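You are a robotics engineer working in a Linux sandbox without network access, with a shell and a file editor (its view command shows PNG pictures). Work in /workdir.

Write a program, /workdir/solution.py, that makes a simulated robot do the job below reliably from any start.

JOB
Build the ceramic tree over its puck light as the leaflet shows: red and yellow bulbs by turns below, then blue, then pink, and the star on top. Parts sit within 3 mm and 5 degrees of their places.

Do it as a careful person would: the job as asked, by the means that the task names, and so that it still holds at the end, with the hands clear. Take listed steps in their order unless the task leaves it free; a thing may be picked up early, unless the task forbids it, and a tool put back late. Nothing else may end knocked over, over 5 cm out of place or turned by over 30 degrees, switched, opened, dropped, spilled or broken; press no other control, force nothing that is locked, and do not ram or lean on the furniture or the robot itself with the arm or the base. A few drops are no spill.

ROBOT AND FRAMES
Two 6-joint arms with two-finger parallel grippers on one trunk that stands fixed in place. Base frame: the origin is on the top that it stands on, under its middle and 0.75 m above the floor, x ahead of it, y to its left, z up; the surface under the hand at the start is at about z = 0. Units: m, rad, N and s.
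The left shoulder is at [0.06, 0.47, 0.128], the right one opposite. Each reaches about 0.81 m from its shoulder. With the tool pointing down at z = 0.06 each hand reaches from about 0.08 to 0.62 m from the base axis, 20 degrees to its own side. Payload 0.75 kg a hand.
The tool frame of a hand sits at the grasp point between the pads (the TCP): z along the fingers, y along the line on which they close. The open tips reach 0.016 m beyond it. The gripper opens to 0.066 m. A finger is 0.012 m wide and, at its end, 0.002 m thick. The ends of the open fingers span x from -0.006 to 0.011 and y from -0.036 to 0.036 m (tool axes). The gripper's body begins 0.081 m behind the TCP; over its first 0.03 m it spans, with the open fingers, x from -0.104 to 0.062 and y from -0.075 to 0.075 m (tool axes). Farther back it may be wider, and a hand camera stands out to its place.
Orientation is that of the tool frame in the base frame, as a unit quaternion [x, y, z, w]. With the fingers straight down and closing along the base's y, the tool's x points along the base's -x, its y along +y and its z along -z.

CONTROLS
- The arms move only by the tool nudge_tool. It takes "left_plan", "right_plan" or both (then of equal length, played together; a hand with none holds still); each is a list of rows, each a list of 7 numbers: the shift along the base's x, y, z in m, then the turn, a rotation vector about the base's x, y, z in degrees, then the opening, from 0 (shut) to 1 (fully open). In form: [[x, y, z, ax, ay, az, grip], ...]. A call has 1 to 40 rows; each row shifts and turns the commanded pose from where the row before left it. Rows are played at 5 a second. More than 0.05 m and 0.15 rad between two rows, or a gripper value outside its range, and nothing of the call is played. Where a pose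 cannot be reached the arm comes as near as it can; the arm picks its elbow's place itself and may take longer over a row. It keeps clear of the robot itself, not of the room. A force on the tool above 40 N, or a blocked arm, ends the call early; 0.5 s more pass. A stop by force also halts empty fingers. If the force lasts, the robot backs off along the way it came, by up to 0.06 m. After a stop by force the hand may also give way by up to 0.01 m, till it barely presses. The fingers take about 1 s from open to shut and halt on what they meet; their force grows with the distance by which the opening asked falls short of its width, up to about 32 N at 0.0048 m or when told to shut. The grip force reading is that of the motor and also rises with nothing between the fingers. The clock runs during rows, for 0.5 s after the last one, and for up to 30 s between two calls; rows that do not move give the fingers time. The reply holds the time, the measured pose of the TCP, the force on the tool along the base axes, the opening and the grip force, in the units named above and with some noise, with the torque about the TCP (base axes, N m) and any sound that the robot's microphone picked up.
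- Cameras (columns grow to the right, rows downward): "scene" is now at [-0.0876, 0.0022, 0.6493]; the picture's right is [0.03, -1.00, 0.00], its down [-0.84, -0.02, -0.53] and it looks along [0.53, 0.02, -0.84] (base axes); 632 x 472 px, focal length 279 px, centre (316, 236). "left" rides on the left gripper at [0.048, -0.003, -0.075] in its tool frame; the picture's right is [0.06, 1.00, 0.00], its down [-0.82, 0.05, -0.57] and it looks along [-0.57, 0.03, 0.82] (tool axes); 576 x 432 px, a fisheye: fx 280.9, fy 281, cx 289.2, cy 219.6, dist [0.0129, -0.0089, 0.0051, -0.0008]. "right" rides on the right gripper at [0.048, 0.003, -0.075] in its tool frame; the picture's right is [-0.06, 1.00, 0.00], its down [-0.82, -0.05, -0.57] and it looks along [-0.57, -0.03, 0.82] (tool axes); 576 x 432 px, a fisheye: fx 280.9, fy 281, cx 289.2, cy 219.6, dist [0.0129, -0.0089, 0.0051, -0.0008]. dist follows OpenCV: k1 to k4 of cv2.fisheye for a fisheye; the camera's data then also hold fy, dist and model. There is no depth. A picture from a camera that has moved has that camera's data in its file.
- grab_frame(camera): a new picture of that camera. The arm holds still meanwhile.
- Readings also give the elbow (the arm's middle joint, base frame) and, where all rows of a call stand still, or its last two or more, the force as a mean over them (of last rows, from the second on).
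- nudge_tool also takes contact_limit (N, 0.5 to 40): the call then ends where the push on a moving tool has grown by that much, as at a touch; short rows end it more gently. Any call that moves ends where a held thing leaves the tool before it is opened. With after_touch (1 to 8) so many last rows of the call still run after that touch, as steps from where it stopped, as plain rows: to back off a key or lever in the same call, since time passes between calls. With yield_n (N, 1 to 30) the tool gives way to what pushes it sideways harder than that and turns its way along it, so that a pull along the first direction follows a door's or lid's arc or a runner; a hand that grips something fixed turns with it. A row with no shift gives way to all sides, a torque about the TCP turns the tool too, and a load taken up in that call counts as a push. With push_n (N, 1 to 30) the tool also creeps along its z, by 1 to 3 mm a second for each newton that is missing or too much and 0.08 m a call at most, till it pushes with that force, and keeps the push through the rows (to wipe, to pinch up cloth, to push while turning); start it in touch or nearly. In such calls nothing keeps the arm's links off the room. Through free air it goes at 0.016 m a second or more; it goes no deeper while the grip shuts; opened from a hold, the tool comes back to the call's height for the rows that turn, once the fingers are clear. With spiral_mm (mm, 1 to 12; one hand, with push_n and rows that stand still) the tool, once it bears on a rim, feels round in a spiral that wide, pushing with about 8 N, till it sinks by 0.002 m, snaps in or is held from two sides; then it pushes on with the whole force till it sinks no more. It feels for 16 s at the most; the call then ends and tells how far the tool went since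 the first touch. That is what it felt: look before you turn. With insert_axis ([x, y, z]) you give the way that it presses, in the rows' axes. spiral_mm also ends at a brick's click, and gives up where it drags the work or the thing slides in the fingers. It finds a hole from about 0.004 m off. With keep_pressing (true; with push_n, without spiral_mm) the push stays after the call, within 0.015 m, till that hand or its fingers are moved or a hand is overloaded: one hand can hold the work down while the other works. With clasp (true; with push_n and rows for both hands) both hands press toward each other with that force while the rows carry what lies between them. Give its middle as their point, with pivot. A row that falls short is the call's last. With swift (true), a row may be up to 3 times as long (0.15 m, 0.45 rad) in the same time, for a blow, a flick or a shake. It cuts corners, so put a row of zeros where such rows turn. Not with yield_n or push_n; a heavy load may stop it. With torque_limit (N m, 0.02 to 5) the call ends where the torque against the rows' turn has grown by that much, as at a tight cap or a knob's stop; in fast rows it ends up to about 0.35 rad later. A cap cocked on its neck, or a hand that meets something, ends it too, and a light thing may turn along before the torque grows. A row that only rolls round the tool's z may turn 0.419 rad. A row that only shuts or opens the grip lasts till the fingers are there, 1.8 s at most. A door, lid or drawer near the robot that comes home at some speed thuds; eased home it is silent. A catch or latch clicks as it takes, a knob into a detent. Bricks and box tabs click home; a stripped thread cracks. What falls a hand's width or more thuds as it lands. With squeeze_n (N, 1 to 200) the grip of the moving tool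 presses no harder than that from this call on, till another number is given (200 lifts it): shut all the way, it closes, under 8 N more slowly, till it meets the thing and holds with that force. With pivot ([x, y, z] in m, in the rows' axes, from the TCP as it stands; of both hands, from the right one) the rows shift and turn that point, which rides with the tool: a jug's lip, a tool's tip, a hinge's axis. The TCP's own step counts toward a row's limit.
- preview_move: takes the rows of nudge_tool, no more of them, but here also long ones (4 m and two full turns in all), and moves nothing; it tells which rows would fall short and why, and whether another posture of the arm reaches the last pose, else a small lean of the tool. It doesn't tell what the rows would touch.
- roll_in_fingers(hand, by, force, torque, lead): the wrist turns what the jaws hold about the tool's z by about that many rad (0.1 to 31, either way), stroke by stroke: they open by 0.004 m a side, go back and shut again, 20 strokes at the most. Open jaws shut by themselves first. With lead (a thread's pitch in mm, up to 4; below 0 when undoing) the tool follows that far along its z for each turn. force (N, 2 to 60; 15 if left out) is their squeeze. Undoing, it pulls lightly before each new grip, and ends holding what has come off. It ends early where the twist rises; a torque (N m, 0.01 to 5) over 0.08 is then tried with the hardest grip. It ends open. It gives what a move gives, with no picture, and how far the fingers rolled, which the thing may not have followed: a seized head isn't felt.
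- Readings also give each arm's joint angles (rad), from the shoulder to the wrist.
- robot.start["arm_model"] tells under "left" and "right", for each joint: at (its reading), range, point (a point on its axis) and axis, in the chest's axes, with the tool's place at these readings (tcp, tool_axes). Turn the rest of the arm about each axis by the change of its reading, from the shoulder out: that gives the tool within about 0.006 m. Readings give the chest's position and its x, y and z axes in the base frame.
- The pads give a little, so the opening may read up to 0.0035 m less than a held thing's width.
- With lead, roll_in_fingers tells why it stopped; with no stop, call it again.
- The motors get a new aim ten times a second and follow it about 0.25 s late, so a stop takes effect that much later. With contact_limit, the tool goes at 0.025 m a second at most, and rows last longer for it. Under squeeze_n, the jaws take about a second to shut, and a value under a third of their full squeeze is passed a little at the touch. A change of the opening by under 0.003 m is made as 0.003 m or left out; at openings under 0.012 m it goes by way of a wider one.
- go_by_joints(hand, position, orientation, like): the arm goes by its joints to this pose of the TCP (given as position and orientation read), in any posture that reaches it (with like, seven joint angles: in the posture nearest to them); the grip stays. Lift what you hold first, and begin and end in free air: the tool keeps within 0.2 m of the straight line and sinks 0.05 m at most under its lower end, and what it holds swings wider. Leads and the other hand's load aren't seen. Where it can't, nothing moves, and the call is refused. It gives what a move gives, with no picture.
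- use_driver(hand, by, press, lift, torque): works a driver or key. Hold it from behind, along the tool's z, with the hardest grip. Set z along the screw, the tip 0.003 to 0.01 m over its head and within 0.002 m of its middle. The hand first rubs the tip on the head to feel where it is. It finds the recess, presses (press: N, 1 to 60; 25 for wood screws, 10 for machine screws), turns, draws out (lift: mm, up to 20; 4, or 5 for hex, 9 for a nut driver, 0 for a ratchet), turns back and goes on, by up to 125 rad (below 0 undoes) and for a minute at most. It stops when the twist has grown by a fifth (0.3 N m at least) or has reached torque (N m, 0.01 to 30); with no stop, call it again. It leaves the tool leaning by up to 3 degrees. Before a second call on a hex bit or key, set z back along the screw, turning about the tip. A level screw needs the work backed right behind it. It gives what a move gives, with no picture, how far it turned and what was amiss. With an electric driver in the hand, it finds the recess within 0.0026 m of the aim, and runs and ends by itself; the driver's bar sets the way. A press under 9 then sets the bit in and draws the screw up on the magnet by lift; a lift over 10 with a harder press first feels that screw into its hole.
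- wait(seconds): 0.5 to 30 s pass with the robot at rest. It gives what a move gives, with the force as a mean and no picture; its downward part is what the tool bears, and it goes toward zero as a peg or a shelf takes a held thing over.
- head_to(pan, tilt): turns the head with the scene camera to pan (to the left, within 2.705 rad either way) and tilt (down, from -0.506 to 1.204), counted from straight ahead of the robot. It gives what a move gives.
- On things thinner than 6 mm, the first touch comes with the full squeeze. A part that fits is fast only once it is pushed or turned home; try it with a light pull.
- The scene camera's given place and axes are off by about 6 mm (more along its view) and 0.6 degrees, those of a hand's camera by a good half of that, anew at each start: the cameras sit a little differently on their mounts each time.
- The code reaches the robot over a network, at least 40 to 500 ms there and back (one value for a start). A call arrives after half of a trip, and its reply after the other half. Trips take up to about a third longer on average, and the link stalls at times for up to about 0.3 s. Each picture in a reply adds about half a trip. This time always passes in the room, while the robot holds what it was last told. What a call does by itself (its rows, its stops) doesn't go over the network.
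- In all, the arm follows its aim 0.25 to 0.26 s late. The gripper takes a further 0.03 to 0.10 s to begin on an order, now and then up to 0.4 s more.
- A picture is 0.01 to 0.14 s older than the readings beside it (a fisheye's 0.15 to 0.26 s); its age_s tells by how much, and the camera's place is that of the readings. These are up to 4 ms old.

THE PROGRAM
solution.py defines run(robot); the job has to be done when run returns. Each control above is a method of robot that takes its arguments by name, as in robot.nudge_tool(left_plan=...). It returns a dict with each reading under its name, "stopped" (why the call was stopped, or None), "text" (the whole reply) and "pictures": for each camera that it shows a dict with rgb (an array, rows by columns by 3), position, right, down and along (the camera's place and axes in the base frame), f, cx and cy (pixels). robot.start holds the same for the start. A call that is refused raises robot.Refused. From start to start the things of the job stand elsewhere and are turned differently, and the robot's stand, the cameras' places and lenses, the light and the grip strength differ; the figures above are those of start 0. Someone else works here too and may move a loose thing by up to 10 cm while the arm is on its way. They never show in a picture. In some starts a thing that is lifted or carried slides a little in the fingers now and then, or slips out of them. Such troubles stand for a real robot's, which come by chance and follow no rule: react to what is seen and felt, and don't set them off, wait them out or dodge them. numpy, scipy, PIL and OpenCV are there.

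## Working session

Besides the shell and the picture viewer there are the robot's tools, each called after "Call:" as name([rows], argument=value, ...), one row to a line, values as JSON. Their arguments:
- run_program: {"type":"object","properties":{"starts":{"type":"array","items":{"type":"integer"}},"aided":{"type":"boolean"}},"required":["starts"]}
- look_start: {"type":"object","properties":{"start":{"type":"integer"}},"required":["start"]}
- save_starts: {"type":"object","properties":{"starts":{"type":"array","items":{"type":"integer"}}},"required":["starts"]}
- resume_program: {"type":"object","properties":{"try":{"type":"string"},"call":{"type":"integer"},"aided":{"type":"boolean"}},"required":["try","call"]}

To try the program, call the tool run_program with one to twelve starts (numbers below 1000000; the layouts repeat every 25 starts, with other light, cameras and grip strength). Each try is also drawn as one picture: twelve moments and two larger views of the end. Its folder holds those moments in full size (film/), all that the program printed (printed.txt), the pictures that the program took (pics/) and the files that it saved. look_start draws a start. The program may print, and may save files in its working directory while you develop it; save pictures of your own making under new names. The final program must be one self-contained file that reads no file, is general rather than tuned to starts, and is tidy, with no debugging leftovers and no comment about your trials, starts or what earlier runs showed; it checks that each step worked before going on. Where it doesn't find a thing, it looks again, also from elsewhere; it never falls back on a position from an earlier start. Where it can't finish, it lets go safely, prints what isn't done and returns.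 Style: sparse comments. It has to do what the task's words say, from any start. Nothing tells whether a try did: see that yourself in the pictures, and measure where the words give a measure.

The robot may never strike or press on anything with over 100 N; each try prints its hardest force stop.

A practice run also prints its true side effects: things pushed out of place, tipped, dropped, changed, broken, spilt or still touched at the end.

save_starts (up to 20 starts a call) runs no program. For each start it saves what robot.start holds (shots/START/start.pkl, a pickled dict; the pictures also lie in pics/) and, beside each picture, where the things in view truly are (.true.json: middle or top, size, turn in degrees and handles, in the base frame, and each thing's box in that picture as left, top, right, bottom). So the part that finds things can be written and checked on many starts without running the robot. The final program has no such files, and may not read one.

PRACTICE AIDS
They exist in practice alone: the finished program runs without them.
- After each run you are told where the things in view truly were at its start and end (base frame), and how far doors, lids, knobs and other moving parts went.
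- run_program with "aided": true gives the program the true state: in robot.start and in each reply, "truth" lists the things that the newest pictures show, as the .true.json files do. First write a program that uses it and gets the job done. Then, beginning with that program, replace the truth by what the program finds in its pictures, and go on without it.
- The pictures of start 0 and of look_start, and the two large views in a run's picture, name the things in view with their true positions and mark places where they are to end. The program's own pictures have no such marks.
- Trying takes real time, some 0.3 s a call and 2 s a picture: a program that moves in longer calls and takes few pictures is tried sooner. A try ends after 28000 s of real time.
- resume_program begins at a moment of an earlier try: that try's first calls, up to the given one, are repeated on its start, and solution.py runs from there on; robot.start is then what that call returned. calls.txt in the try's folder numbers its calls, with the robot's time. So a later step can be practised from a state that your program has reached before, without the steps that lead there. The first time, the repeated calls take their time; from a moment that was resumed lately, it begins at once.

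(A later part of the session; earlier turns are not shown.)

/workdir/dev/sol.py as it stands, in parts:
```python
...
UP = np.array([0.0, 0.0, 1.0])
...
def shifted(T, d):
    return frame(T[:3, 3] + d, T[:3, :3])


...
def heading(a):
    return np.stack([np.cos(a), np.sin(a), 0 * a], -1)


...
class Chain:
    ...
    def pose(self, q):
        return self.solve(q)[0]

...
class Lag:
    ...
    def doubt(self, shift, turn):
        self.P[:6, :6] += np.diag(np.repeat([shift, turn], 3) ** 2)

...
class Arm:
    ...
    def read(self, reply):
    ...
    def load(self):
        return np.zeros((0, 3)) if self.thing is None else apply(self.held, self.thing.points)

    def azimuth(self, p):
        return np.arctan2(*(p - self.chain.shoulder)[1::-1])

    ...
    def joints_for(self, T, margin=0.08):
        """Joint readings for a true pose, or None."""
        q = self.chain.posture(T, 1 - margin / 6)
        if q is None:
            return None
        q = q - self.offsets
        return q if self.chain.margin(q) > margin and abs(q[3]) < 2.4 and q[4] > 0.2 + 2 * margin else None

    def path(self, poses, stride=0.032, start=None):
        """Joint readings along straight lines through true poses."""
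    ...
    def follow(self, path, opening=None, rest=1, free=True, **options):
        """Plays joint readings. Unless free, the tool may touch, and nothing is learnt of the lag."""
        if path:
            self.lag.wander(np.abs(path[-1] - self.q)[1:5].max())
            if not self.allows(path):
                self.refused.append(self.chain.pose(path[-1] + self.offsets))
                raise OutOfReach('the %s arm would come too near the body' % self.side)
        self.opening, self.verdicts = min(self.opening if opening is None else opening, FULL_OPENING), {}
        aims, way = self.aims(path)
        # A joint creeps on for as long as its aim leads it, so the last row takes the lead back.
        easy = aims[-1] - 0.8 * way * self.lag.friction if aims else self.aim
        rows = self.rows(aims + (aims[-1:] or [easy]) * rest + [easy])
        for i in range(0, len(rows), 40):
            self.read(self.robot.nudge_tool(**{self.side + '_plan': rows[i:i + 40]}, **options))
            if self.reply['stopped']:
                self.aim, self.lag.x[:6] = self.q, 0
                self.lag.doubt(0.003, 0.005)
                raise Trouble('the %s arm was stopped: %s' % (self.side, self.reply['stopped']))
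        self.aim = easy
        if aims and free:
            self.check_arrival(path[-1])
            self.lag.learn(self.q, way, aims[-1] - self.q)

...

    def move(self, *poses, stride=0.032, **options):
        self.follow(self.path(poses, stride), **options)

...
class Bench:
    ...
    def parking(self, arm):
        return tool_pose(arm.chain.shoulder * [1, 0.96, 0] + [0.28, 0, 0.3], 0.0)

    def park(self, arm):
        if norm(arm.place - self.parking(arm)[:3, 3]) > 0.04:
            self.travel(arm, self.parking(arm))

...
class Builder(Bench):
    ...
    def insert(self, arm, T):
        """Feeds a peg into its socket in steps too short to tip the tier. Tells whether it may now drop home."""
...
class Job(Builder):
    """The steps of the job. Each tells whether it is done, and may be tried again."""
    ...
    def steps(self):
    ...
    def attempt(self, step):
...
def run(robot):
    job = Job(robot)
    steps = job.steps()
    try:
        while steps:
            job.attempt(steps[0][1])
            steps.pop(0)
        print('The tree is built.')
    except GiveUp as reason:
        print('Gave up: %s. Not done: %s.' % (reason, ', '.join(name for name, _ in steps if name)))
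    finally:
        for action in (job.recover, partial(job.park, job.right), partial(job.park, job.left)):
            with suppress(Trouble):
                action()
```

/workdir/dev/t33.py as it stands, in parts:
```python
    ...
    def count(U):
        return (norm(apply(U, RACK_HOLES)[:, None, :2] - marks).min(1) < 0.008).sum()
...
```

```bash
cd /workdir && sed -n 1,286p src/h_job.py
```

```text
# ---------------------------------------------------------------- picking and placing

RISE = 0.035
AIM_ERRORS = np.array([[0, 0], [0, 0], [0, 0], [1.8, 0], [-1.8, 0], [0, 1.8], [0, -1.8], [3.4, 0], [-3.4, 0]]) * MM


class Builder(Bench):
    """Takes things up and puts them in place."""

    def goal(self, thing):
        """Where a thing belongs. As in the leaflet, a red, a blue and a pink socket line up behind the axis."""
        if thing.socket:
            return thing.socket[0].seat(thing.socket[1])
        if thing in (self.puck, self.tiers[0]):
            return frame(self.base.place + BASE_SEAT * UP)
        below = self.tiers[self.tiers.index(thing) - 1]
        return upright(apply(below.T, below.shoulder * UP), wrap(yaw_of(below.T), below.symmetry) / 2)

    def places(self, thing, goal, held):
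        """The tool's poses that put a held thing at its goal."""
        return [goal @ upright((0, 0, 0), a) @ inv(held) for a in np.arange(0, 2 * np.pi - 0.01, thing.symmetry)]

    def best_place(self, arm, thing, goal, held, room):
        points = hand_points(thing.span(inv(held)) + 0.010)
        rated = [(self.rate(arm, T, points, room, RISE), T) for T in self.places(thing, goal, held)]
        rated.sort(key=lambda t: t[0])
        return next(((cost, T) for cost, T in rated if cost < np.inf and arm.reaches(T)), (np.inf, None))

    def plan(self, thing, goal, grasps=None):
        """The cheapest way to take a thing so that it can be put at a goal: cost, arm and grasp."""
        room, best = self.room(thing), (np.inf, None, None)
        slack = 0.003 * UP * thing.lying
        arms = [arm for arm in self.arms_for(thing.place) if norm(thing.place - arm.chain.shoulder) < 0.8]
        for arm in arms:
            # The robot judges its clearance from itself with the fingers as they are.
            if arm.near(thing.place) and arm.opening > thing.width + PLAY + 0.01:
                arm.grip(thing.width + PLAY)
        for cost, poses in grasps or thing.grasps():
            for arm in arms:
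                if cost >= best[0]:
                    return best
                points, placing = hand_points(thing.span(poses[0]) + PLAY), {}
                ratings = [self.rate(arm, shifted(thing.T @ T, slack), points, room, RISE) for T in poses]
                for k, picking in sorted(enumerate(ratings), key=lambda t: t[1]):
                    if cost + picking >= best[0]:
                        break
                    alike = k % round(thing.symmetry / (2 * np.pi) * len(thing.spins))
                    if alike not in placing:
                        placing[alike] = self.best_place(arm, thing, goal, inv(poses[k]), room)[0]
                    if cost + picking + placing[alike] < best[0] and arm.reaches(thing.T @ poses[k]):
                        best = cost + picking + placing[alike], arm, poses[k]
        return best

    def settle(self, arm, T, tolerance, point=PAD, tries=4):
        """Corrects the tool's pose until a point of it is within a level and a vertical tolerance (mm)."""
        for _ in range(tries):
            miss = apply(T, point) - apply(arm.T, point)
            if norm(miss[:2]) < tolerance[0] * MM and abs(miss[2]) < tolerance[1] * MM:
                return
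            try:
                arm.move(T, stride=0.008)
            except OutOfReach:
                if norm(miss) > 0.005:
                    raise

    def approach(self, thing, goal, grasps):
        """Brings a hand over a thing, until a look from there confirms the plan. Gives arm and grasp."""
        for _ in range(4):
            _, arm, grasp = self.plan(thing, goal, grasps)
            if arm is None:
                break
            planned, opening = thing.T, thing.span(grasp) + PLAY
            self.travel(arm, arm.raised(planned @ grasp, RISE), opening)
            view = arm.look()
            if not self.sight(view, thing):
                raise Trouble('the %s is not where it was' % thing.name)
            self.watch(view)
            self.note_bulbs(view, thing)
            T = thing.T @ grasp
            gap = self.room(thing).clearance(apply(shifted(T, 0.003 * UP * thing.lying), hand_points(opening)))
            moved = norm(difference(thing.T, planned) * [1, 1, 1, 0.02, 0.02, 0.02])
            if moved < 0.004 and gap > -0.002 and arm.reaches(T):
                return arm, grasp
        raise OutOfReach('no grasp of the %s lets it be put in place' % thing.name)

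    def close_on(self, arm, thing, grasp):
        T = thing.T @ grasp
        self.settle(arm, arm.raised(T, 0.026), (2, 5))
        arm.move(arm.raised(T, 0.004), stride=0.008)
        self.settle(arm, T, (1, 2), tries=3)
        arm.grip(0, squeeze_n=thing.squeeze)

    def way_out(self, thing):
        """The shift that brings a lying thing from under the rim of the tree."""
        tier = self.tiers[0]
        if not thing.lying or tier.where != 'tree':
            return 0 * UP
        offsets = (apply(thing.T, np.vstack(thing.parts)) - tier.place) * [1, 1, 0]
        out = unit(offsets.mean(0))
        return out * max(norm(tier.sockets[0, :2]) + 0.014 - (offsets @ out).min(), 0)

    def pick(self, thing, goal, grasps=None):
        """Takes a thing up and tells with which arm."""
        arm, grasp = self.approach(thing, goal, grasps)
        self.close_on(arm, thing, grasp)
        if abs(arm.width - thing.span(grasp)) > 0.004:
            thing.sure = False
            self.let_go(arm)
            raise Trouble('the %s was not caught' % thing.name)
        held, thing.where = inv(arm.T) @ thing.T, 'hand'
        if thing.lying:
            # The fingers have turned it parallel to themselves.
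            k = np.abs(held[1, :3]).argmax()
            turn = rot(np.cross(held[:3, k], [0, np.sign(held[1, k]), 0]))
            held = frame(PAD, turn) @ shifted(held, -PAD)
        arm.hold(thing, shifted(held, [0, -apply(held, apply(grasp, PAD)[2] * UP)[1], 0]))
        T = shifted(thing.T @ grasp, self.way_out(thing))
        arm.move(arm.raised(T, 0.012), stride=0.005, free=False, rest=0)
        arm.move(arm.raised(T, RISE), stride=0.012)
        return arm

    def let_go(self, arm):
        heavy = arm.thing is not None and arm.thing.sag
        arm.hold(None)
        if heavy:
            arm.move(arm.T, free=False, rest=0)
        arm.grip(arm.width + 0.012, rest=1)
        arm.move(arm.raised(arm.T, 0.012), arm.raised(arm.T, RISE), stride=0.008)

    def measure_held(self, view):
        """Measures how the thing sits in the fingers."""
        arm, thing = view.arm, view.arm.thing
        T, axes = view.tool @ arm.held, view.tool[:3, :3]
        lever = T[:3, 3] - apply(view.tool, PAD)
        if isinstance(thing, Tier):
            guess, which, uv = match_holes(view, thing.sockets, T, 0.015, 12 * DEG, 0.006)
            freedom = np.vstack([freedoms((1.5, 0.5, 1.5), (0.7, 3, 0), axes, lever), freedoms((0, 0, 0), (0, 0, 3))])
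            T = fit_points(view, thing.sockets[which], uv, T, freedom)[0] if len(which) else None
        elif thing is self.puck:
            T = measure_puck(view, T, 0.006, freedoms((2, 0.6, 1), (0, 0, 0), axes), axes[:, 2])
        else:
            T = measure_shaded(view, thing, T)
        if T is not None:
            arm.held = inv(view.tool) @ T
        return T is not None

    def vantage(self, arm, T, ring):
        """The nearest pose to T from which the camera sees a ring of points past the fingers and their load."""
        view, room = View(self.robot.start['pictures'][arm.side]), self.room()
        solids = [apply(arm.held, part) for part in arm.thing.parts] + finger_points(arm.width)
        away, points = -unit(T[:3, 0] * [1, 1, 0]), np.vstack([hand_points(arm.width), arm.load])
        for aside, rise in sorted(np.mgrid[0:49:3, 0:31:10].reshape(2, -1).T * MM, key=sum):
            pose = shifted(T, aside * away + rise * UP)
            view.T = pose @ arm.mount
            if sample(stencil(view, pose, solids, view.rgb.shape[:2]), view.project(ring)).any():
                continue
            if room.clearance(apply(pose, points)) > 0.004 and arm.joints_for(pose, 0.04) is not None:
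                return pose
        return T

    def hover(self, arm, goal, margin):
        """Holds the thing over its goal, with a socket in view by a margin. Gives its pose relative to the goal."""
        thing, room = arm.thing, self.room()
        for lean in thing.leans:
            cost, T = self.best_place(arm, thing, goal, nudged(arm.held, np.array([0, 0, 0, 0, lean * DEG, 0])), room)
            if cost < np.inf:
                break
        else:
            raise Trouble('the %s cannot be put in place as it is held' % thing.name)
        above = shifted(T, (thing.entry + 0.018) * UP)
        self.travel(arm, self.vantage(arm, above, goal[:3, 3] + lathe([(margin, 8)], 12)) if thing.socket else above)
        return inv(goal) @ T @ arm.held

    def find_seat(self, view, tier, k):
        """The place for a peg in a socket that is seen empty, or None."""
        self.note_turn(view, tier)
        miss = self.open_socket(view, tier, k, 0.0045)
        return None if miss is None else shifted(tier.seat(k), miss)

    def aim(self, arm):
        """The tool's pose that puts the held thing in its place, as seen from just above."""
        socket = arm.thing.socket
        for margin in (7, 8, 10, 12, 14):
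            goal = self.goal(arm.thing)
            held, spin = arm.held, self.hover(arm, goal, margin)
            view = arm.look()
            self.measure_held(view)
            seen = self.find_seat(view, *socket) if socket else goal
            slide = norm(difference(arm.held, held) * [1, 1, 1, 0.05, 0.05, 0.05])
            if seen is not None and slide < 0.0035 and norm(difference(seen, goal)[:3]) < 0.005:
                return seen @ spin @ inv(arm.held)
        raise Trouble('the place of the %s is not seen' % arm.thing.name)

    def sink(self, arm, T):
        """Lowers the hand against the joints' friction, but not against an obstacle. Tells whether it got down."""
        lower, bearing = T, arm.force[2]
        for _ in range(3):
            arm.move(lower, stride=0.003, free=False)
            high = arm.place[2] - T[2, 3]
            if high < 0.0035 or arm.force[2] - min(bearing, 0) > 7:
                break
            lower = shifted(lower, -min(high, 0.005) * UP)
        return high < 0.35 * arm.thing.entry

    def insert(self, arm, T):
        """Feeds a peg into its socket in steps too short to tip the tier. Tells whether it may now drop home."""
        tip, extra = arm.held[:3, 3], 0.0
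        for height in (0.008, 0.0045, 0.0015):
            for _ in range(4):
                arm.move(shifted(T, (height - extra) * UP), stride=0.003, free=False)
                *aside, high = apply(arm.T, tip) - apply(T, tip)
                if high < 0.0033:
                    return True
                if high < height + 0.0018 and (norm(aside) < 0.0015 or high < 0.006):
                    break
                if arm.force[2] > 3.5:
                    return False
                extra += np.clip(high - height, 0, 0.003) * (arm.force[2] < 1.5)
            else:
                return False
        return False

    def lower(self, arm, error):
        """Lowers the held thing into its place, aimed off by a possible error. Tells whether it went in."""
        T = self.aim(arm)
        T = shifted(T, tool_pose((0, 0, 0), yaw_of(T @ np.diag([-1, 1, -1, 1])))[:3, :2] @ error)
        above = shifted(T, (arm.thing.entry + 0.003) * UP)
        height = max(arm.place[2] - above[2, 3] - 0.008, 0.007)
        arm.move(shifted(above, height * UP), shifted(above, 0.002 * UP), stride=0.008)
        self.settle(arm, above, (0.8, 3.5), arm.held[:3, 3])
        if self.insert(arm, T) if arm.thing.socket else self.sink(arm, T):
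            return True
        arm.move(shifted(above, 0.005 * UP), stride=0.008, free=False)
        return False

    def install(self, thing):
        """Carries a thing to its place and lets go. Gives a picture of it there."""
        arm = self.pick(thing, self.goal(thing))
        if isinstance(thing, Tier):
            self.measure_held(arm.look())
        for error in AIM_ERRORS:
            if self.lower(arm, error):
                thing.put(self.goal(thing), bool(thing.socket), 'tree')
                self.let_go(arm)
                return arm.look()
        raise Trouble('the %s does not go into its place' % thing.name)

    def twist(self, tier, angle):
        """Turns a tier on its seat."""
        goal = tier.T @ upright((0, 0, 0), angle)
        _, arm, grasp = self.plan(tier, goal)
        if arm is None:
            raise OutOfReach('the %s cannot be turned' % tier.name)
        self.travel(arm, shifted(tier.T @ grasp, RISE * UP), tier.width + PLAY)
        self.close_on(arm, tier, grasp)
        arm.move(goal @ grasp, free=False)
        self.turn(tier, angle)
        self.let_go(arm)

    def free_places(self, arm, radius):
        """Places on the table with room round them, the best first."""
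        room, ring = self.room(), np.vstack([circle(radius, 0.004, 12), [0.004 * UP]])
        places = np.mgrid[0.05:0.5:0.025, -0.5:0.5:0.025, 0:1].reshape(3, -1).T
        places = places[(np.abs(norm(places - arm.chain.shoulder) - 0.38) < 0.13) & (norm(places) > 0.19)]
        gaps = np.array([room.clearance(p + ring, 20) for p in places])
        order = np.argsort(0.1 * norm(places - arm.place) - np.minimum(gaps, 0.05))
        return places[order][gaps[order] > 0.01]

    def set_down(self, arm, goal):
        thing = arm.thing
        cost, T = self.best_place(arm, thing, shifted(goal, 0.003 * UP), arm.held, self.room())
        if cost < np.inf:
            self.travel(arm, shifted(T, RISE * UP))
            arm.move(shifted(T, -0.003 * UP), stride=0.005, free=False)
            thing.put(goal)
            self.let_go(arm)
        return cost < np.inf

    def landing(self, thing, T):
        """Where to look first for a thing that was lost at the pose T."""
        tops = [BASE_SEAT] + [tier.place[2] + tier.shoulder for tier in self.tiers if tier.where == 'tree']
        on_tree = not isinstance(thing, Bulb) and norm((T[:3, 3] - self.base.place)[:2]) < 0.03
        return upright([T[0, 3], T[1, 3], max(tops) * on_tree], yaw_of(T))
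```

```bash
cd /workdir && cp -r src src_041 && python3 - <<'E'
p='src/c_arm.py'; s=open(p).read()
old='''    def move(self, *poses, stride=0.032, **options):'''
new='''    def bend(self):
        """Bends a straight elbow by the joints, since a move along a line may bend it the wrong way."""
        q = self.joints_for(shifted(self.T, 0.02 * UP - 0.05 * heading(self.azimuth(self.place))))
        if self.q[2] > 0.3 or q is None:
            return
        T = self.chain.pose(q)
        with suppress(self.robot.Refused):
            self.read(self.robot.go_by_joints(hand=self.side, position=T[:3, 3].tolist(),
                                              orientation=Rotation.from_matrix(T[:3, :3]).as_quat().tolist(),
                                              like=np.insert(q, 2, 0).tolist()))
            self.aim, self.lag.x[:6] = self.q if self.reply['stopped'] else q, 0
            self.lag.doubt(0.003, 0.005)

    def move(self, *poses, stride=0.032, **options):'''
assert s.count(old)==1; open(p,'w').write(s.replace(old,new))
p='src/i_tree.py'; s=open(p).read()
old='''    try:
        while steps:'''
new='''    try:
        job.left.bend()
        job.right.bend()
        while steps:'''
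assert s.count(old)==1; open(p,'w').write(s.replace(old,new))
E
cat > dev/bendtest.py <<'E'


def run(robot):
    np.set_printoptions(precision=3, suppress=True, linewidth=170)
    job = Job(robot)
    a = job.left
    print('start', a.q, a.place)
    a.bend()
    job.right.bend()
    print('bent', a.reply['time'], a.q, a.place, 'aim', a.aim, a.reply['stopped'], a.reply['text'][-200:])
    job.park(a)
    print('parked', a.reply['time'], a.q, a.place, 'miss mm', (a.place - job.parking(a)[:3, 3]) * 1000, a.lag.x[:6] * 1000)
    job.park(job.right)
    for name, step in job.steps()[:3]:
        job.attempt(step)
    print('done', a.reply['time'], a.lag.x[:6] * 1000)
E
./build.sh && cat dev/sol.py dev/bendtest.py > solution.py && sed -n 1,22p solution.py
```

```text
"""Builds the ceramic tree: puck light, three tiers, fourteen bulbs and the star.

Each arm calibrates its joint offsets and camera mount on the holes of the tiers and the rack.
Poses named in this file are true poses in the base frame (4 x 4); only Arm deals in readings.
"""
import itertools
import re
from contextlib import suppress
from functools import cached_property, partial

import cv2
import numpy as np
from scipy import ndimage
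from scipy.spatial.transform import Rotation

cv2.setNumThreads(1)

MM = 0.001
DEG = np.pi / 180
UP = np.array([0.0, 0.0, 1.0])
FULL_OPENING = 0.066
TIP = 0.016
```

Call:
run_program(starts=[77009,232,4,239])

```text
start 77009: the program ran to its end; ended at 43 s after 21 calls; force stops 0; side effects: none; picture: runs/046_start77009/film.png
truly, at the start (base frame, m): puck light middle [0.186, -0.008, 0.018], turned 96.0 degrees; large tree tier middle [0.247, 0.252, 0.038], turned 82.0 degrees; red peg bulb middle [0.223, -0.327, 0.026], turned -90.0 degrees; yellow peg bulb middle [0.289, -0.438, 0.019], turned 73.0 degrees; red peg bulb middle [0.139, -0.134, 0.019], turned -75.0 degrees; yellow peg bulb middle [0.379, -0.211, 0.019], turned 136.0 degrees; red peg bulb middle [0.265, -0.243, 0.026], turned -90.0 degrees; yellow peg bulb middle [0.345, -0.165, 0.019], turned 24.0 degrees; medium tree tier middle [0.44, 0.086, 0.034], turned -75.0 degrees; blue peg bulb middle [0.223, -0.243, 0.026], turned -90.0 degrees; blue peg bulb middle [0.265, -0.327, 0.026], turned -90.0 degrees; blue peg bulb middle [0.394, -0.392, 0.019], turned 137.0 degrees; blue peg bulb middle [0.265, -0.201, 0.026], turned -90.0 degrees; blue peg bulb middle [0.12, -0.347, 0.006], turned 163.0 degrees; small tree tier middle [-0.003, -0.293, 0.034], turned 138.0 degrees; pink peg bulb middle [0.422, -0.237, 0.019], turned -54.0 degrees
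truly, at the end (base frame, m): puck light middle [0.186, -0.008, 0.018], turned 96.0 degrees; large tree tier middle [0.247, 0.252, 0.038], turned 82.0 degrees; red peg bulb middle [0.223, -0.327, 0.026], turned -90.0 degrees; yellow peg bulb middle [0.289, -0.438, 0.019], turned 73.0 degrees; red peg bulb middle [0.139, -0.134, 0.019], turned -75.0 degrees; yellow peg bulb middle [0.379, -0.211, 0.019], turned 136.0 degrees; red peg bulb middle [0.265, -0.243, 0.026], turned -90.0 degrees; yellow peg bulb middle [0.345, -0.165, 0.019], turned 24.0 degrees; medium tree tier middle [0.44, 0.086, 0.034], turned -75.0 degrees; blue peg bulb middle [0.223, -0.243, 0.026], turned -90.0 degrees; blue peg bulb middle [0.265, -0.327, 0.026], turned -90.0 degrees; blue peg bulb middle [0.394, -0.392, 0.019], turned 137.0 degrees; blue peg bulb middle [0.265, -0.201, 0.026], turned -90.0 degrees; blue peg bulb middle [0.12, -0.347, 0.006], turned 163.0 degrees; small tree tier middle [-0.003, -0.293, 0.034], turned 138.0 degrees; pink peg bulb middle [0.422, -0.237, 0.019], turned -54.0 degrees
start [ 1.12   0.895  0.155 -0.     2.107  1.119] [ 0.29  -0.006  0.219]
bent 1.8 [ 1.121  0.924  0.068 -0.     2.21   1.119] [0.284 0.007 0.226] aim [ 1.12   0.475  0.858 -0.     1.824  1.119] None 1.717, -0.002, 1.628, 0.319]
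right_elbow: [0.06, -0.4699, 0.4339]
chest position: [-0.0001, 0.0, 0.1281]
chest axes: [[1.0, 0.0, 0.0], [0.0, 1.0, 0.0], [0.0, 0.0, 1.0]]
head pan, tilt: [-0.117, 1.037]
parked 9.9 [ 0.069 -0.235  1.597 -0.002  1.783  0.068] [0.34  0.451 0.296] miss mm [ 0.35  -0.219 -3.766] [-0.145  0.211  3.058  1.545  0.08   0.294]
done 42.4 [-0.797 -0.965  0.987 -0.41   4.142  0.813]

start 232: the program ran to its end; ended at 60 s after 27 calls; force stops 0; side effects: none; picture: runs/046_start232/film.png
truly, at the start (base frame, m): puck light middle [0.164, -0.099, 0.018], turned 7.0 degrees; large tree tier middle [0.181, 0.17, 0.038], turned -125.0 degrees; red peg bulb middle [0.155, -0.317, 0.019], turned 174.0 degrees; yellow peg bulb middle [0.265, -0.369, 0.026], turned -90.0 degrees; red peg bulb middle [0.093, -0.097, 0.019], turned 142.0 degrees; yellow peg bulb middle [0.426, -0.272, 0.019], turned 77.0 degrees; red peg bulb middle [0.265, -0.243, 0.026], turned -90.0 degrees; yellow peg bulb middle [0.336, -0.175, 0.006], turned 89.0 degrees; medium tree tier middle [0.405, 0.202, 0.034], turned 74.0 degrees; blue peg bulb middle [0.139, -0.209, 0.019], turned -94.0 degrees; blue peg bulb middle [0.265, -0.327, 0.026], turned -90.0 degrees; blue peg bulb middle [0.419, -0.334, 0.019], turned 137.0 degrees; blue peg bulb middle [0.265, -0.201, 0.026], turned -90.0 degrees; blue peg bulb middle [0.123, -0.362, 0.006], turned -4.0 degrees; small tree tier middle [0.455, -0.075, 0.034], turned -78.0 degrees; pink peg bulb middle [0.307, -0.243, 0.026], turned -90.0 degrees
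truly, at the end (base frame, m): puck light middle [0.164, -0.099, 0.018], turned 7.0 degrees; large tree tier middle [0.181, 0.17, 0.038], turned -125.0 degrees; red peg bulb middle [0.155, -0.317, 0.019], turned 174.0 degrees; yellow peg bulb middle [0.265, -0.369, 0.026], turned -90.0 degrees; red peg bulb middle [0.093, -0.097, 0.019], turned 142.0 degrees; yellow peg bulb middle [0.426, -0.272, 0.019], turned 77.0 degrees; red peg bulb middle [0.265, -0.243, 0.026], turned -90.0 degrees; yellow peg bulb middle [0.336, -0.175, 0.006], turned 89.0 degrees; medium tree tier middle [0.405, 0.202, 0.034], turned 74.0 degrees; blue peg bulb middle [0.139, -0.209, 0.019], turned -94.0 degrees; blue peg bulb middle [0.265, -0.327, 0.026], turned -90.0 degrees; blue peg bulb middle [0.419, -0.334, 0.019], turned 137.0 degrees; blue peg bulb middle [0.265, -0.201, 0.026], turned -90.0 degrees; blue peg bulb middle [0.123, -0.362, 0.006], turned -4.0 degrees; small tree tier middle [0.455, -0.075, 0.034], turned -78.0 degrees; pink peg bulb middle [0.307, -0.243, 0.026], turned -90.0 degrees
start [ 1.121  0.855  0.231 -0.     2.069  1.119] [ 0.29  -0.006  0.22 ]
bent 1.6 [1.12  0.519 0.853 0.002 1.829 1.119] [0.27  0.035 0.219] aim [ 1.121  0.473  0.857 -0.     1.825  1.119] None .0, 1.695, 0.0, 1.648, 0.428]
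right_elbow: [0.061, -0.4699, 0.4338]
chest position: [0.0, 0.0001, 0.1279]
chest axes: [[1.0, 0.0, 0.0], [0.0, 1.0, 0.0], [0.0, 0.0, 1.0]]
head pan, tilt: [0.047, 0.955]
parked 6.4 [ 0.072 -0.236  1.59  -0.002  1.791  0.068] [0.339 0.45  0.298] miss mm [-0.581 -0.82  -1.768] [ 0.572  0.72   1.228  2.432 -0.902 -1.824]
done 59.0 [0.056 0.891 0.5   0.945 0.484 0.384]

start 4: the program ran to its end; ended at 31 s after 21 calls; force stops 0; side effects: none; picture: runs/046_start4/film.png
truly, at the start (base frame, m): puck light middle [0.084, -0.027, 0.018], turned 31.0 degrees; large tree tier middle [0.28, 0.343, 0.038], turned 113.0 degrees; red peg bulb middle [0.079, -0.262, 0.019], turned -88.0 degrees; yellow peg bulb middle [0.265, -0.369, 0.026], turned -90.0 degrees; red peg bulb middle [0.183, -0.077, 0.019], turned 153.0 degrees; yellow peg bulb middle [0.401, -0.284, 0.019], turned -124.0 degrees; red peg bulb middle [0.265, -0.243, 0.026], turned -90.0 degrees; yellow peg bulb middle [0.333, -0.141, 0.019], turned -59.0 degrees; medium tree tier middle [0.301, 0.132, 0.034], turned -64.0 degrees; blue peg bulb middle [0.079, -0.127, 0.019], turned 176.0 degrees; blue peg bulb middle [0.265, -0.327, 0.026], turned -90.0 degrees; blue peg bulb middle [0.47, -0.26, 0.019], turned 146.0 degrees; blue peg bulb middle [0.239, -0.163, 0.019], turned -106.0 degrees; blue peg bulb middle [0.17, -0.387, 0.006], turned -51.0 degrees; small tree tier middle [0.438, -0.11, 0.034], turned -77.0 degrees; pink peg bulb middle [0.307, -0.243, 0.026], turned -90.0 degrees
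truly, at the end (base frame, m): puck light middle [0.084, -0.027, 0.018], turned 31.0 degrees; large tree tier middle [0.28, 0.343, 0.038], turned 113.0 degrees; red peg bulb middle [0.079, -0.262, 0.019], turned -88.0 degrees; yellow peg bulb middle [0.265, -0.369, 0.026], turned -90.0 degrees; red peg bulb middle [0.183, -0.077, 0.019], turned 153.0 degrees; yellow peg bulb middle [0.401, -0.284, 0.019], turned -124.0 degrees; red peg bulb middle [0.265, -0.243, 0.026], turned -90.0 degrees; yellow peg bulb middle [0.333, -0.141, 0.019], turned -59.0 degrees; medium tree tier middle [0.301, 0.132, 0.034], turned -64.0 degrees; blue peg bulb middle [0.265, -0.327, 0.026], turned -90.0 degrees; blue peg bulb middle [0.47, -0.26, 0.019], turned 146.0 degrees; blue peg bulb middle [0.239, -0.163, 0.019], turned -106.0 degrees; blue peg bulb middle [0.17, -0.387, 0.006], turned -51.0 degrees; small tree tier middle [0.438, -0.11, 0.034], turned -77.0 degrees; pink peg bulb middle [0.307, -0.243, 0.026], turned -90.0 degrees; pink peg bulb middle [0.223, -0.285, 0.026], turned -90.0 degrees
start [ 0.982  0.838  0.264 -0.     2.052  0.979] [0.353 0.031 0.22 ]
bent 1.5 [ 0.983  0.517  0.855 -0.     1.827  0.981] [0.328 0.068 0.22 ] aim [ 0.982  0.471  0.859 -0.     1.824  0.979] None 306, 0.002, 1.897, 0.852]
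right_elbow: [0.0889, -0.4371, 0.4309]
chest position: [-0.0001, 0.0001, 0.128]
chest axes: [[1.0, 0.0, 0.0], [0.0, 1.0, 0.0], [0.0, 0.0, 1.0]]
head pan, tilt: [0.134, 1.028]
parked 5.7 [ 0.063 -0.242  1.587 -0.     1.792  0.059] [0.338 0.453 0.301] miss mm [-1.427  1.297  1.043] [ 1.118 -1.289 -0.147 -0.083  2.167 -2.46 ]
done 31.2 [ 1.358 -0.573  0.41   0.539 -1.509 -0.892]

start 239: the program ran to its end; ended at 37 s after 22 calls; force stops 0; side effects: none; picture: runs/046_start239/film.png
truly, at the start (base frame, m): puck light middle [0.126, 0.015, 0.018], turned 157.0 degrees; large tree tier middle [0.235, 0.26, 0.038], turned 103.0 degrees; red peg bulb middle [0.14, -0.296, 0.019], turned -3.0 degrees; yellow peg bulb middle [0.313, -0.447, 0.019], turned -68.0 degrees; red peg bulb middle [0.222, -0.14, 0.019], turned -157.0 degrees; yellow peg bulb middle [0.312, -0.298, 0.026], turned -90.0 degrees; red peg bulb middle [0.27, -0.256, 0.026], turned -90.0 degrees; yellow peg bulb middle [0.351, -0.209, 0.006], turned -103.0 degrees; medium tree tier middle [0.44, 0.086, 0.034], turned -75.0 degrees; blue peg bulb middle [0.137, -0.257, 0.019], turned -41.0 degrees; blue peg bulb middle [0.271, -0.34, 0.026], turned -90.0 degrees; blue peg bulb middle [0.313, -0.34, 0.026], turned -90.0 degrees; blue peg bulb middle [0.27, -0.214, 0.026], turned -90.0 degrees; blue peg bulb middle [0.186, -0.4, 0.019], turned -115.0 degrees; small tree tier middle [0.44, -0.204, 0.034], turned -75.0 degrees; pink peg bulb middle [0.351, -0.158, 0.019], turned -137.0 degrees
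truly, at the end (base frame, m): puck light middle [0.126, 0.015, 0.018], turned 157.0 degrees; large tree tier middle [0.235, 0.26, 0.038], turned 103.0 degrees; red peg bulb middle [0.14, -0.296, 0.019], turned -3.0 degrees; yellow peg bulb middle [0.313, -0.447, 0.019], turned -68.0 degrees; red peg bulb middle [0.222, -0.14, 0.019], turned -157.0 degrees; yellow peg bulb middle [0.312, -0.298, 0.026], turned -90.0 degrees; red peg bulb middle [0.27, -0.256, 0.026], turned -90.0 degrees; yellow peg bulb middle [0.351, -0.209, 0.006], turned -103.0 degrees; medium tree tier middle [0.44, 0.086, 0.034], turned -75.0 degrees; blue peg bulb middle [0.137, -0.257, 0.019], turned -41.0 degrees; blue peg bulb middle [0.271, -0.34, 0.026], turned -90.0 degrees; blue peg bulb middle [0.313, -0.34, 0.026], turned -90.0 degrees; blue peg bulb middle [0.27, -0.214, 0.026], turned -90.0 degrees; blue peg bulb middle [0.186, -0.4, 0.019], turned -115.0 degrees; small tree tier middle [0.44, -0.204, 0.034], turned -75.0 degrees; pink peg bulb middle [0.351, -0.158, 0.019], turned -137.0 degrees
start [ 1.118  0.852  0.29  -0.     2.043  1.117] [ 0.291 -0.006  0.206]
bent 1.6 [ 1.117  0.524  0.883 -0.     1.808  1.115] [0.272 0.036 0.208] aim [ 1.118  0.492  0.874 -0.     1.82   1.117] None , 1.644, -0.002, 1.705, 0.291]
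right_elbow: [0.0591, -0.47, 0.434]
chest position: [0.0, -0.0001, 0.1281]
chest axes: [[1.0, 0.0, 0.0], [0.0, 1.0, 0.0], [0.0, 0.0, 1.0]]
head pan, tilt: [-0.094, 0.97]
parked 6.2 [ 0.075 -0.234  1.586 -0.003  1.794  0.075] [0.34  0.45  0.299] miss mm [-0.443 -1.52  -0.775] [ 0.436  1.493  0.378  3.204 -0.985  1.3  ]
done 36.2 [-0.283  0.154 -0.073  2.492  2.823  1.372]
```

```bash
cd /workdir && cat > dev/bendtest.py <<'E'


def run(robot):
    np.set_printoptions(precision=3, suppress=True, linewidth=170)
    job = Job(robot)
    a = job.left
    print('start', a.q, a.place)
    for _ in range(3):
        a.bend()
        lines = a.reply['text'].split('\n')
        print('bent', a.reply['time'], a.q, a.place, 'aim', a.aim, a.reply['stopped'], [l for l in lines if not l.startswith(('left_', 'right_', 'chest', 'head'))])
E
cat dev/sol.py dev/bendtest.py > solution.py
```

```text
(no output)
```

Call:
run_program(starts=[77009])

```text
start 77009: the program ran to its end; ended at 4 s after 3 calls; force stops 0; side effects: none; picture: runs/047_start77009/film.png
truly, at the start (base frame, m): puck light middle [0.186, -0.008, 0.018], turned 96.0 degrees; large tree tier middle [0.247, 0.252, 0.038], turned 82.0 degrees; red peg bulb middle [0.223, -0.327, 0.026], turned -90.0 degrees; yellow peg bulb middle [0.289, -0.438, 0.019], turned 73.0 degrees; red peg bulb middle [0.139, -0.134, 0.019], turned -75.0 degrees; yellow peg bulb middle [0.379, -0.211, 0.019], turned 136.0 degrees; red peg bulb middle [0.265, -0.243, 0.026], turned -90.0 degrees; yellow peg bulb middle [0.345, -0.165, 0.019], turned 24.0 degrees; medium tree tier middle [0.44, 0.086, 0.034], turned -75.0 degrees; blue peg bulb middle [0.223, -0.243, 0.026], turned -90.0 degrees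; blue peg bulb middle [0.265, -0.327, 0.026], turned -90.0 degrees; blue peg bulb middle [0.394, -0.392, 0.019], turned 137.0 degrees; blue peg bulb middle [0.265, -0.201, 0.026], turned -90.0 degrees; blue peg bulb middle [0.12, -0.347, 0.006], turned 163.0 degrees; small tree tier middle [-0.003, -0.293, 0.034], turned 138.0 degrees; pink peg bulb middle [0.422, -0.237, 0.019], turned -54.0 degrees
truly, at the end (base frame, m): puck light middle [0.186, -0.008, 0.018], turned 96.0 degrees; large tree tier middle [0.247, 0.252, 0.038], turned 82.0 degrees; red peg bulb middle [0.223, -0.327, 0.026], turned -90.0 degrees; yellow peg bulb middle [0.289, -0.438, 0.019], turned 73.0 degrees; red peg bulb middle [0.139, -0.134, 0.019], turned -75.0 degrees; yellow peg bulb middle [0.379, -0.211, 0.019], turned 136.0 degrees; red peg bulb middle [0.265, -0.243, 0.026], turned -90.0 degrees; yellow peg bulb middle [0.345, -0.165, 0.019], turned 24.0 degrees; medium tree tier middle [0.44, 0.086, 0.034], turned -75.0 degrees; blue peg bulb middle [0.223, -0.243, 0.026], turned -90.0 degrees; blue peg bulb middle [0.265, -0.327, 0.026], turned -90.0 degrees; blue peg bulb middle [0.394, -0.392, 0.019], turned 137.0 degrees; blue peg bulb middle [0.265, -0.201, 0.026], turned -90.0 degrees; blue peg bulb middle [0.12, -0.347, 0.006], turned 163.0 degrees; small tree tier middle [-0.003, -0.293, 0.034], turned 138.0 degrees; pink peg bulb middle [0.422, -0.237, 0.019], turned -54.0 degrees
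start [ 1.12   0.895  0.155 -0.     2.107  1.119] [ 0.29  -0.006  0.219]
bent 1.8 [1.12  0.924 0.068 0.002 2.21  1.119] [0.284 0.007 0.226] aim [ 1.12   0.475  0.858 -0.     1.824  1.119] None ['time: 1.8']
bent 3.0 [1.12  0.924 0.068 0.002 2.211 1.119] [0.284 0.007 0.226] aim [1.12  0.457 0.863 0.001 1.882 1.118] None ['time: 3.0']
bent 4.1 [1.12  0.925 0.068 0.002 2.211 1.119] [0.284 0.007 0.225] aim [1.12  0.458 0.863 0.001 1.883 1.118] None ['time: 4.1']
```

```bash
cd /workdir && head -5 runs/046_start77009/calls.txt; sed -i 's/0.02 \* UP - 0.05 \* heading/0.04 * UP - 0.2 * heading/' src/c_arm.py && ./build.sh && cat dev/sol.py dev/bendtest.py > solution.py
```

```text
1 1.8 s go_by_joints
2 9.9 s nudge_tool
3 11.9 s nudge_tool
4 12.3 s grab_frame
5 16.6 s nudge_tool
```

Call:
run_program(starts=[77009])

```text
start 77009: the program ran to its end; ended at 3 s after 1 calls; force stops 0; side effects: none; picture: runs/048_start77009/film.png
truly, at the start (base frame, m): puck light middle [0.186, -0.008, 0.018], turned 96.0 degrees; large tree tier middle [0.247, 0.252, 0.038], turned 82.0 degrees; red peg bulb middle [0.223, -0.327, 0.026], turned -90.0 degrees; yellow peg bulb middle [0.289, -0.438, 0.019], turned 73.0 degrees; red peg bulb middle [0.139, -0.134, 0.019], turned -75.0 degrees; yellow peg bulb middle [0.379, -0.211, 0.019], turned 136.0 degrees; red peg bulb middle [0.265, -0.243, 0.026], turned -90.0 degrees; yellow peg bulb middle [0.345, -0.165, 0.019], turned 24.0 degrees; medium tree tier middle [0.44, 0.086, 0.034], turned -75.0 degrees; blue peg bulb middle [0.223, -0.243, 0.026], turned -90.0 degrees; blue peg bulb middle [0.265, -0.327, 0.026], turned -90.0 degrees; blue peg bulb middle [0.394, -0.392, 0.019], turned 137.0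 degrees; blue peg bulb middle [0.265, -0.201, 0.026], turned -90.0 degrees; blue peg bulb middle [0.12, -0.347, 0.006], turned 163.0 degrees; small tree tier middle [-0.003, -0.293, 0.034], turned 138.0 degrees; pink peg bulb middle [0.422, -0.237, 0.019], turned -54.0 degrees
truly, at the end (base frame, m): puck light middle [0.186, -0.008, 0.018], turned 96.0 degrees; large tree tier middle [0.247, 0.252, 0.038], turned 82.0 degrees; red peg bulb middle [0.223, -0.327, 0.026], turned -90.0 degrees; yellow peg bulb middle [0.289, -0.438, 0.019], turned 73.0 degrees; red peg bulb middle [0.139, -0.134, 0.019], turned -75.0 degrees; yellow peg bulb middle [0.379, -0.211, 0.019], turned 136.0 degrees; red peg bulb middle [0.265, -0.243, 0.026], turned -90.0 degrees; yellow peg bulb middle [0.345, -0.165, 0.019], turned 24.0 degrees; medium tree tier middle [0.44, 0.086, 0.034], turned -75.0 degrees; blue peg bulb middle [0.223, -0.243, 0.026], turned -90.0 degrees; blue peg bulb middle [0.265, -0.327, 0.026], turned -90.0 degrees; blue peg bulb middle [0.394, -0.392, 0.019], turned 137.0 degrees; blue peg bulb middle [0.265, -0.201, 0.026], turned -90.0 degrees; blue peg bulb middle [0.12, -0.347, 0.006], turned 163.0 degrees; small tree tier middle [-0.003, -0.293, 0.034], turned 138.0 degrees; pink peg bulb middle [0.422, -0.237, 0.019], turned -54.0 degrees
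start [ 1.12   0.895  0.155 -0.     2.107  1.119] [ 0.29  -0.006  0.219]
bent 2.6 [ 1.115 -0.059  1.569  0.002  1.679  1.114] [0.206 0.172 0.25 ] aim [ 1.12  -0.088  1.572 -0.     1.674  1.119] None ['time: 2.6']
bent 2.6 [ 1.115 -0.059  1.569  0.002  1.679  1.114] [0.206 0.172 0.25 ] aim [ 1.12  -0.088  1.572 -0.     1.674  1.119] None ['time: 2.6']
bent 2.6 [ 1.115 -0.059  1.569  0.002  1.679  1.114] [0.206 0.172 0.25 ] aim [ 1.12  -0.088  1.572 -0.     1.674  1.119] None ['time: 2.6']
```

```bash
cd /workdir && python3 - <<'E'
p='src/c_arm.py'; s=open(p).read()
old=s[s.index('    def bend(self):'):s.index('    def move(self, *poses')]
new='''    def reset_aim(self, q):
        self.aim, self.lag.x[:6] = q, 0
        self.lag.doubt(0.003, 0.005)

    def bend(self):
        """Bends a straight elbow by the joints, since a move along a line may bend it the wrong way."""
        q = self.joints_for(shifted(self.T, 0.04 * UP - 0.2 * heading(self.azimuth(self.place))))
        if self.q[2] > 0.3 or q is None:
            return
        T = self.chain.pose(q)
        with suppress(self.robot.Refused):
            self.read(self.robot.go_by_joints(hand=self.side, position=T[:3, 3].tolist(),
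                                              orientation=Rotation.from_matrix(T[:3, :3]).as_quat().tolist(),
                                              like=np.insert(q, 2, 0).tolist()))
            self.reset_aim(self.q if self.reply['stopped'] else q)

'''
s=s.replace(old,new)
old='''                self.aim, self.lag.x[:6] = self.q, 0
                self.lag.doubt(0.003, 0.005)
                raise'''
new='''                self.reset_aim(self.q)
                raise'''
assert s.count(old)==1; s=s.replace(old,new)
open(p,'w').write(s)
E
./build.sh && cp dev/sol.py solution.py && diff final_041.py solution.py; python3 -m pyflakes solution.py 2>&1 | head; awk 'length>120' solution.py | wc -l
python3 - <<'E'
import sys,pickle,glob; sys.path[:0]=['/workdir/dev']
import numpy as np, sol as S
n=0
for p in glob.glob('/workdir/shots/*/start.pkl'):
    class R:
        class Refused(Exception): pass
        start=pickle.load(open(p,'rb'))
        def go_by_joints(s,**k):
            print(p.split('/')[3],k['hand'],np.round(k['position'],3)); return dict(s.start)
    j=S.Job(R()); j.left.bend(); j.right.bend(); n+=1
print(n,'starts checked')
E
```

```text
631,632c631
<                 self.aim, self.lag.x[:6] = self.q, 0
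<                 self.lag.doubt(0.003, 0.005)
---
>                 self.reset_aim(self.q)
647a647,662
>     def reset_aim(self, q):
>         self.aim, self.lag.x[:6] = q, 0
>         self.lag.doubt(0.003, 0.005)
> 
>     def bend(self):
>         """Bends a straight elbow by the joints, since a move along a line may bend it the wrong way."""
>         q = self.joints_for(shifted(self.T, 0.04 * UP - 0.2 * heading(self.azimuth(self.place))))
>         if self.q[2] > 0.3 or q is None:
>             return
>         T = self.chain.pose(q)
>         with suppress(self.robot.Refused):
>             self.read(self.robot.go_by_joints(hand=self.side, position=T[:3, 3].tolist(),
>                                               orientation=Rotation.from_matrix(T[:3, :3]).as_quat().tolist(),
>                                               like=np.insert(q, 2, 0).tolist()))
>             self.reset_aim(self.q if self.reply['stopped'] else q)
> 
2388a2404,2405
>         job.left.bend()
>         job.right.bend()
python3.13: No module named pyflakes
0
239 left [0.204 0.174 0.246]
77009 left [0.203 0.174 0.259]
232 left [0.203 0.175 0.26 ]
4 left [0.242 0.197 0.26 ]
71 starts checked
```

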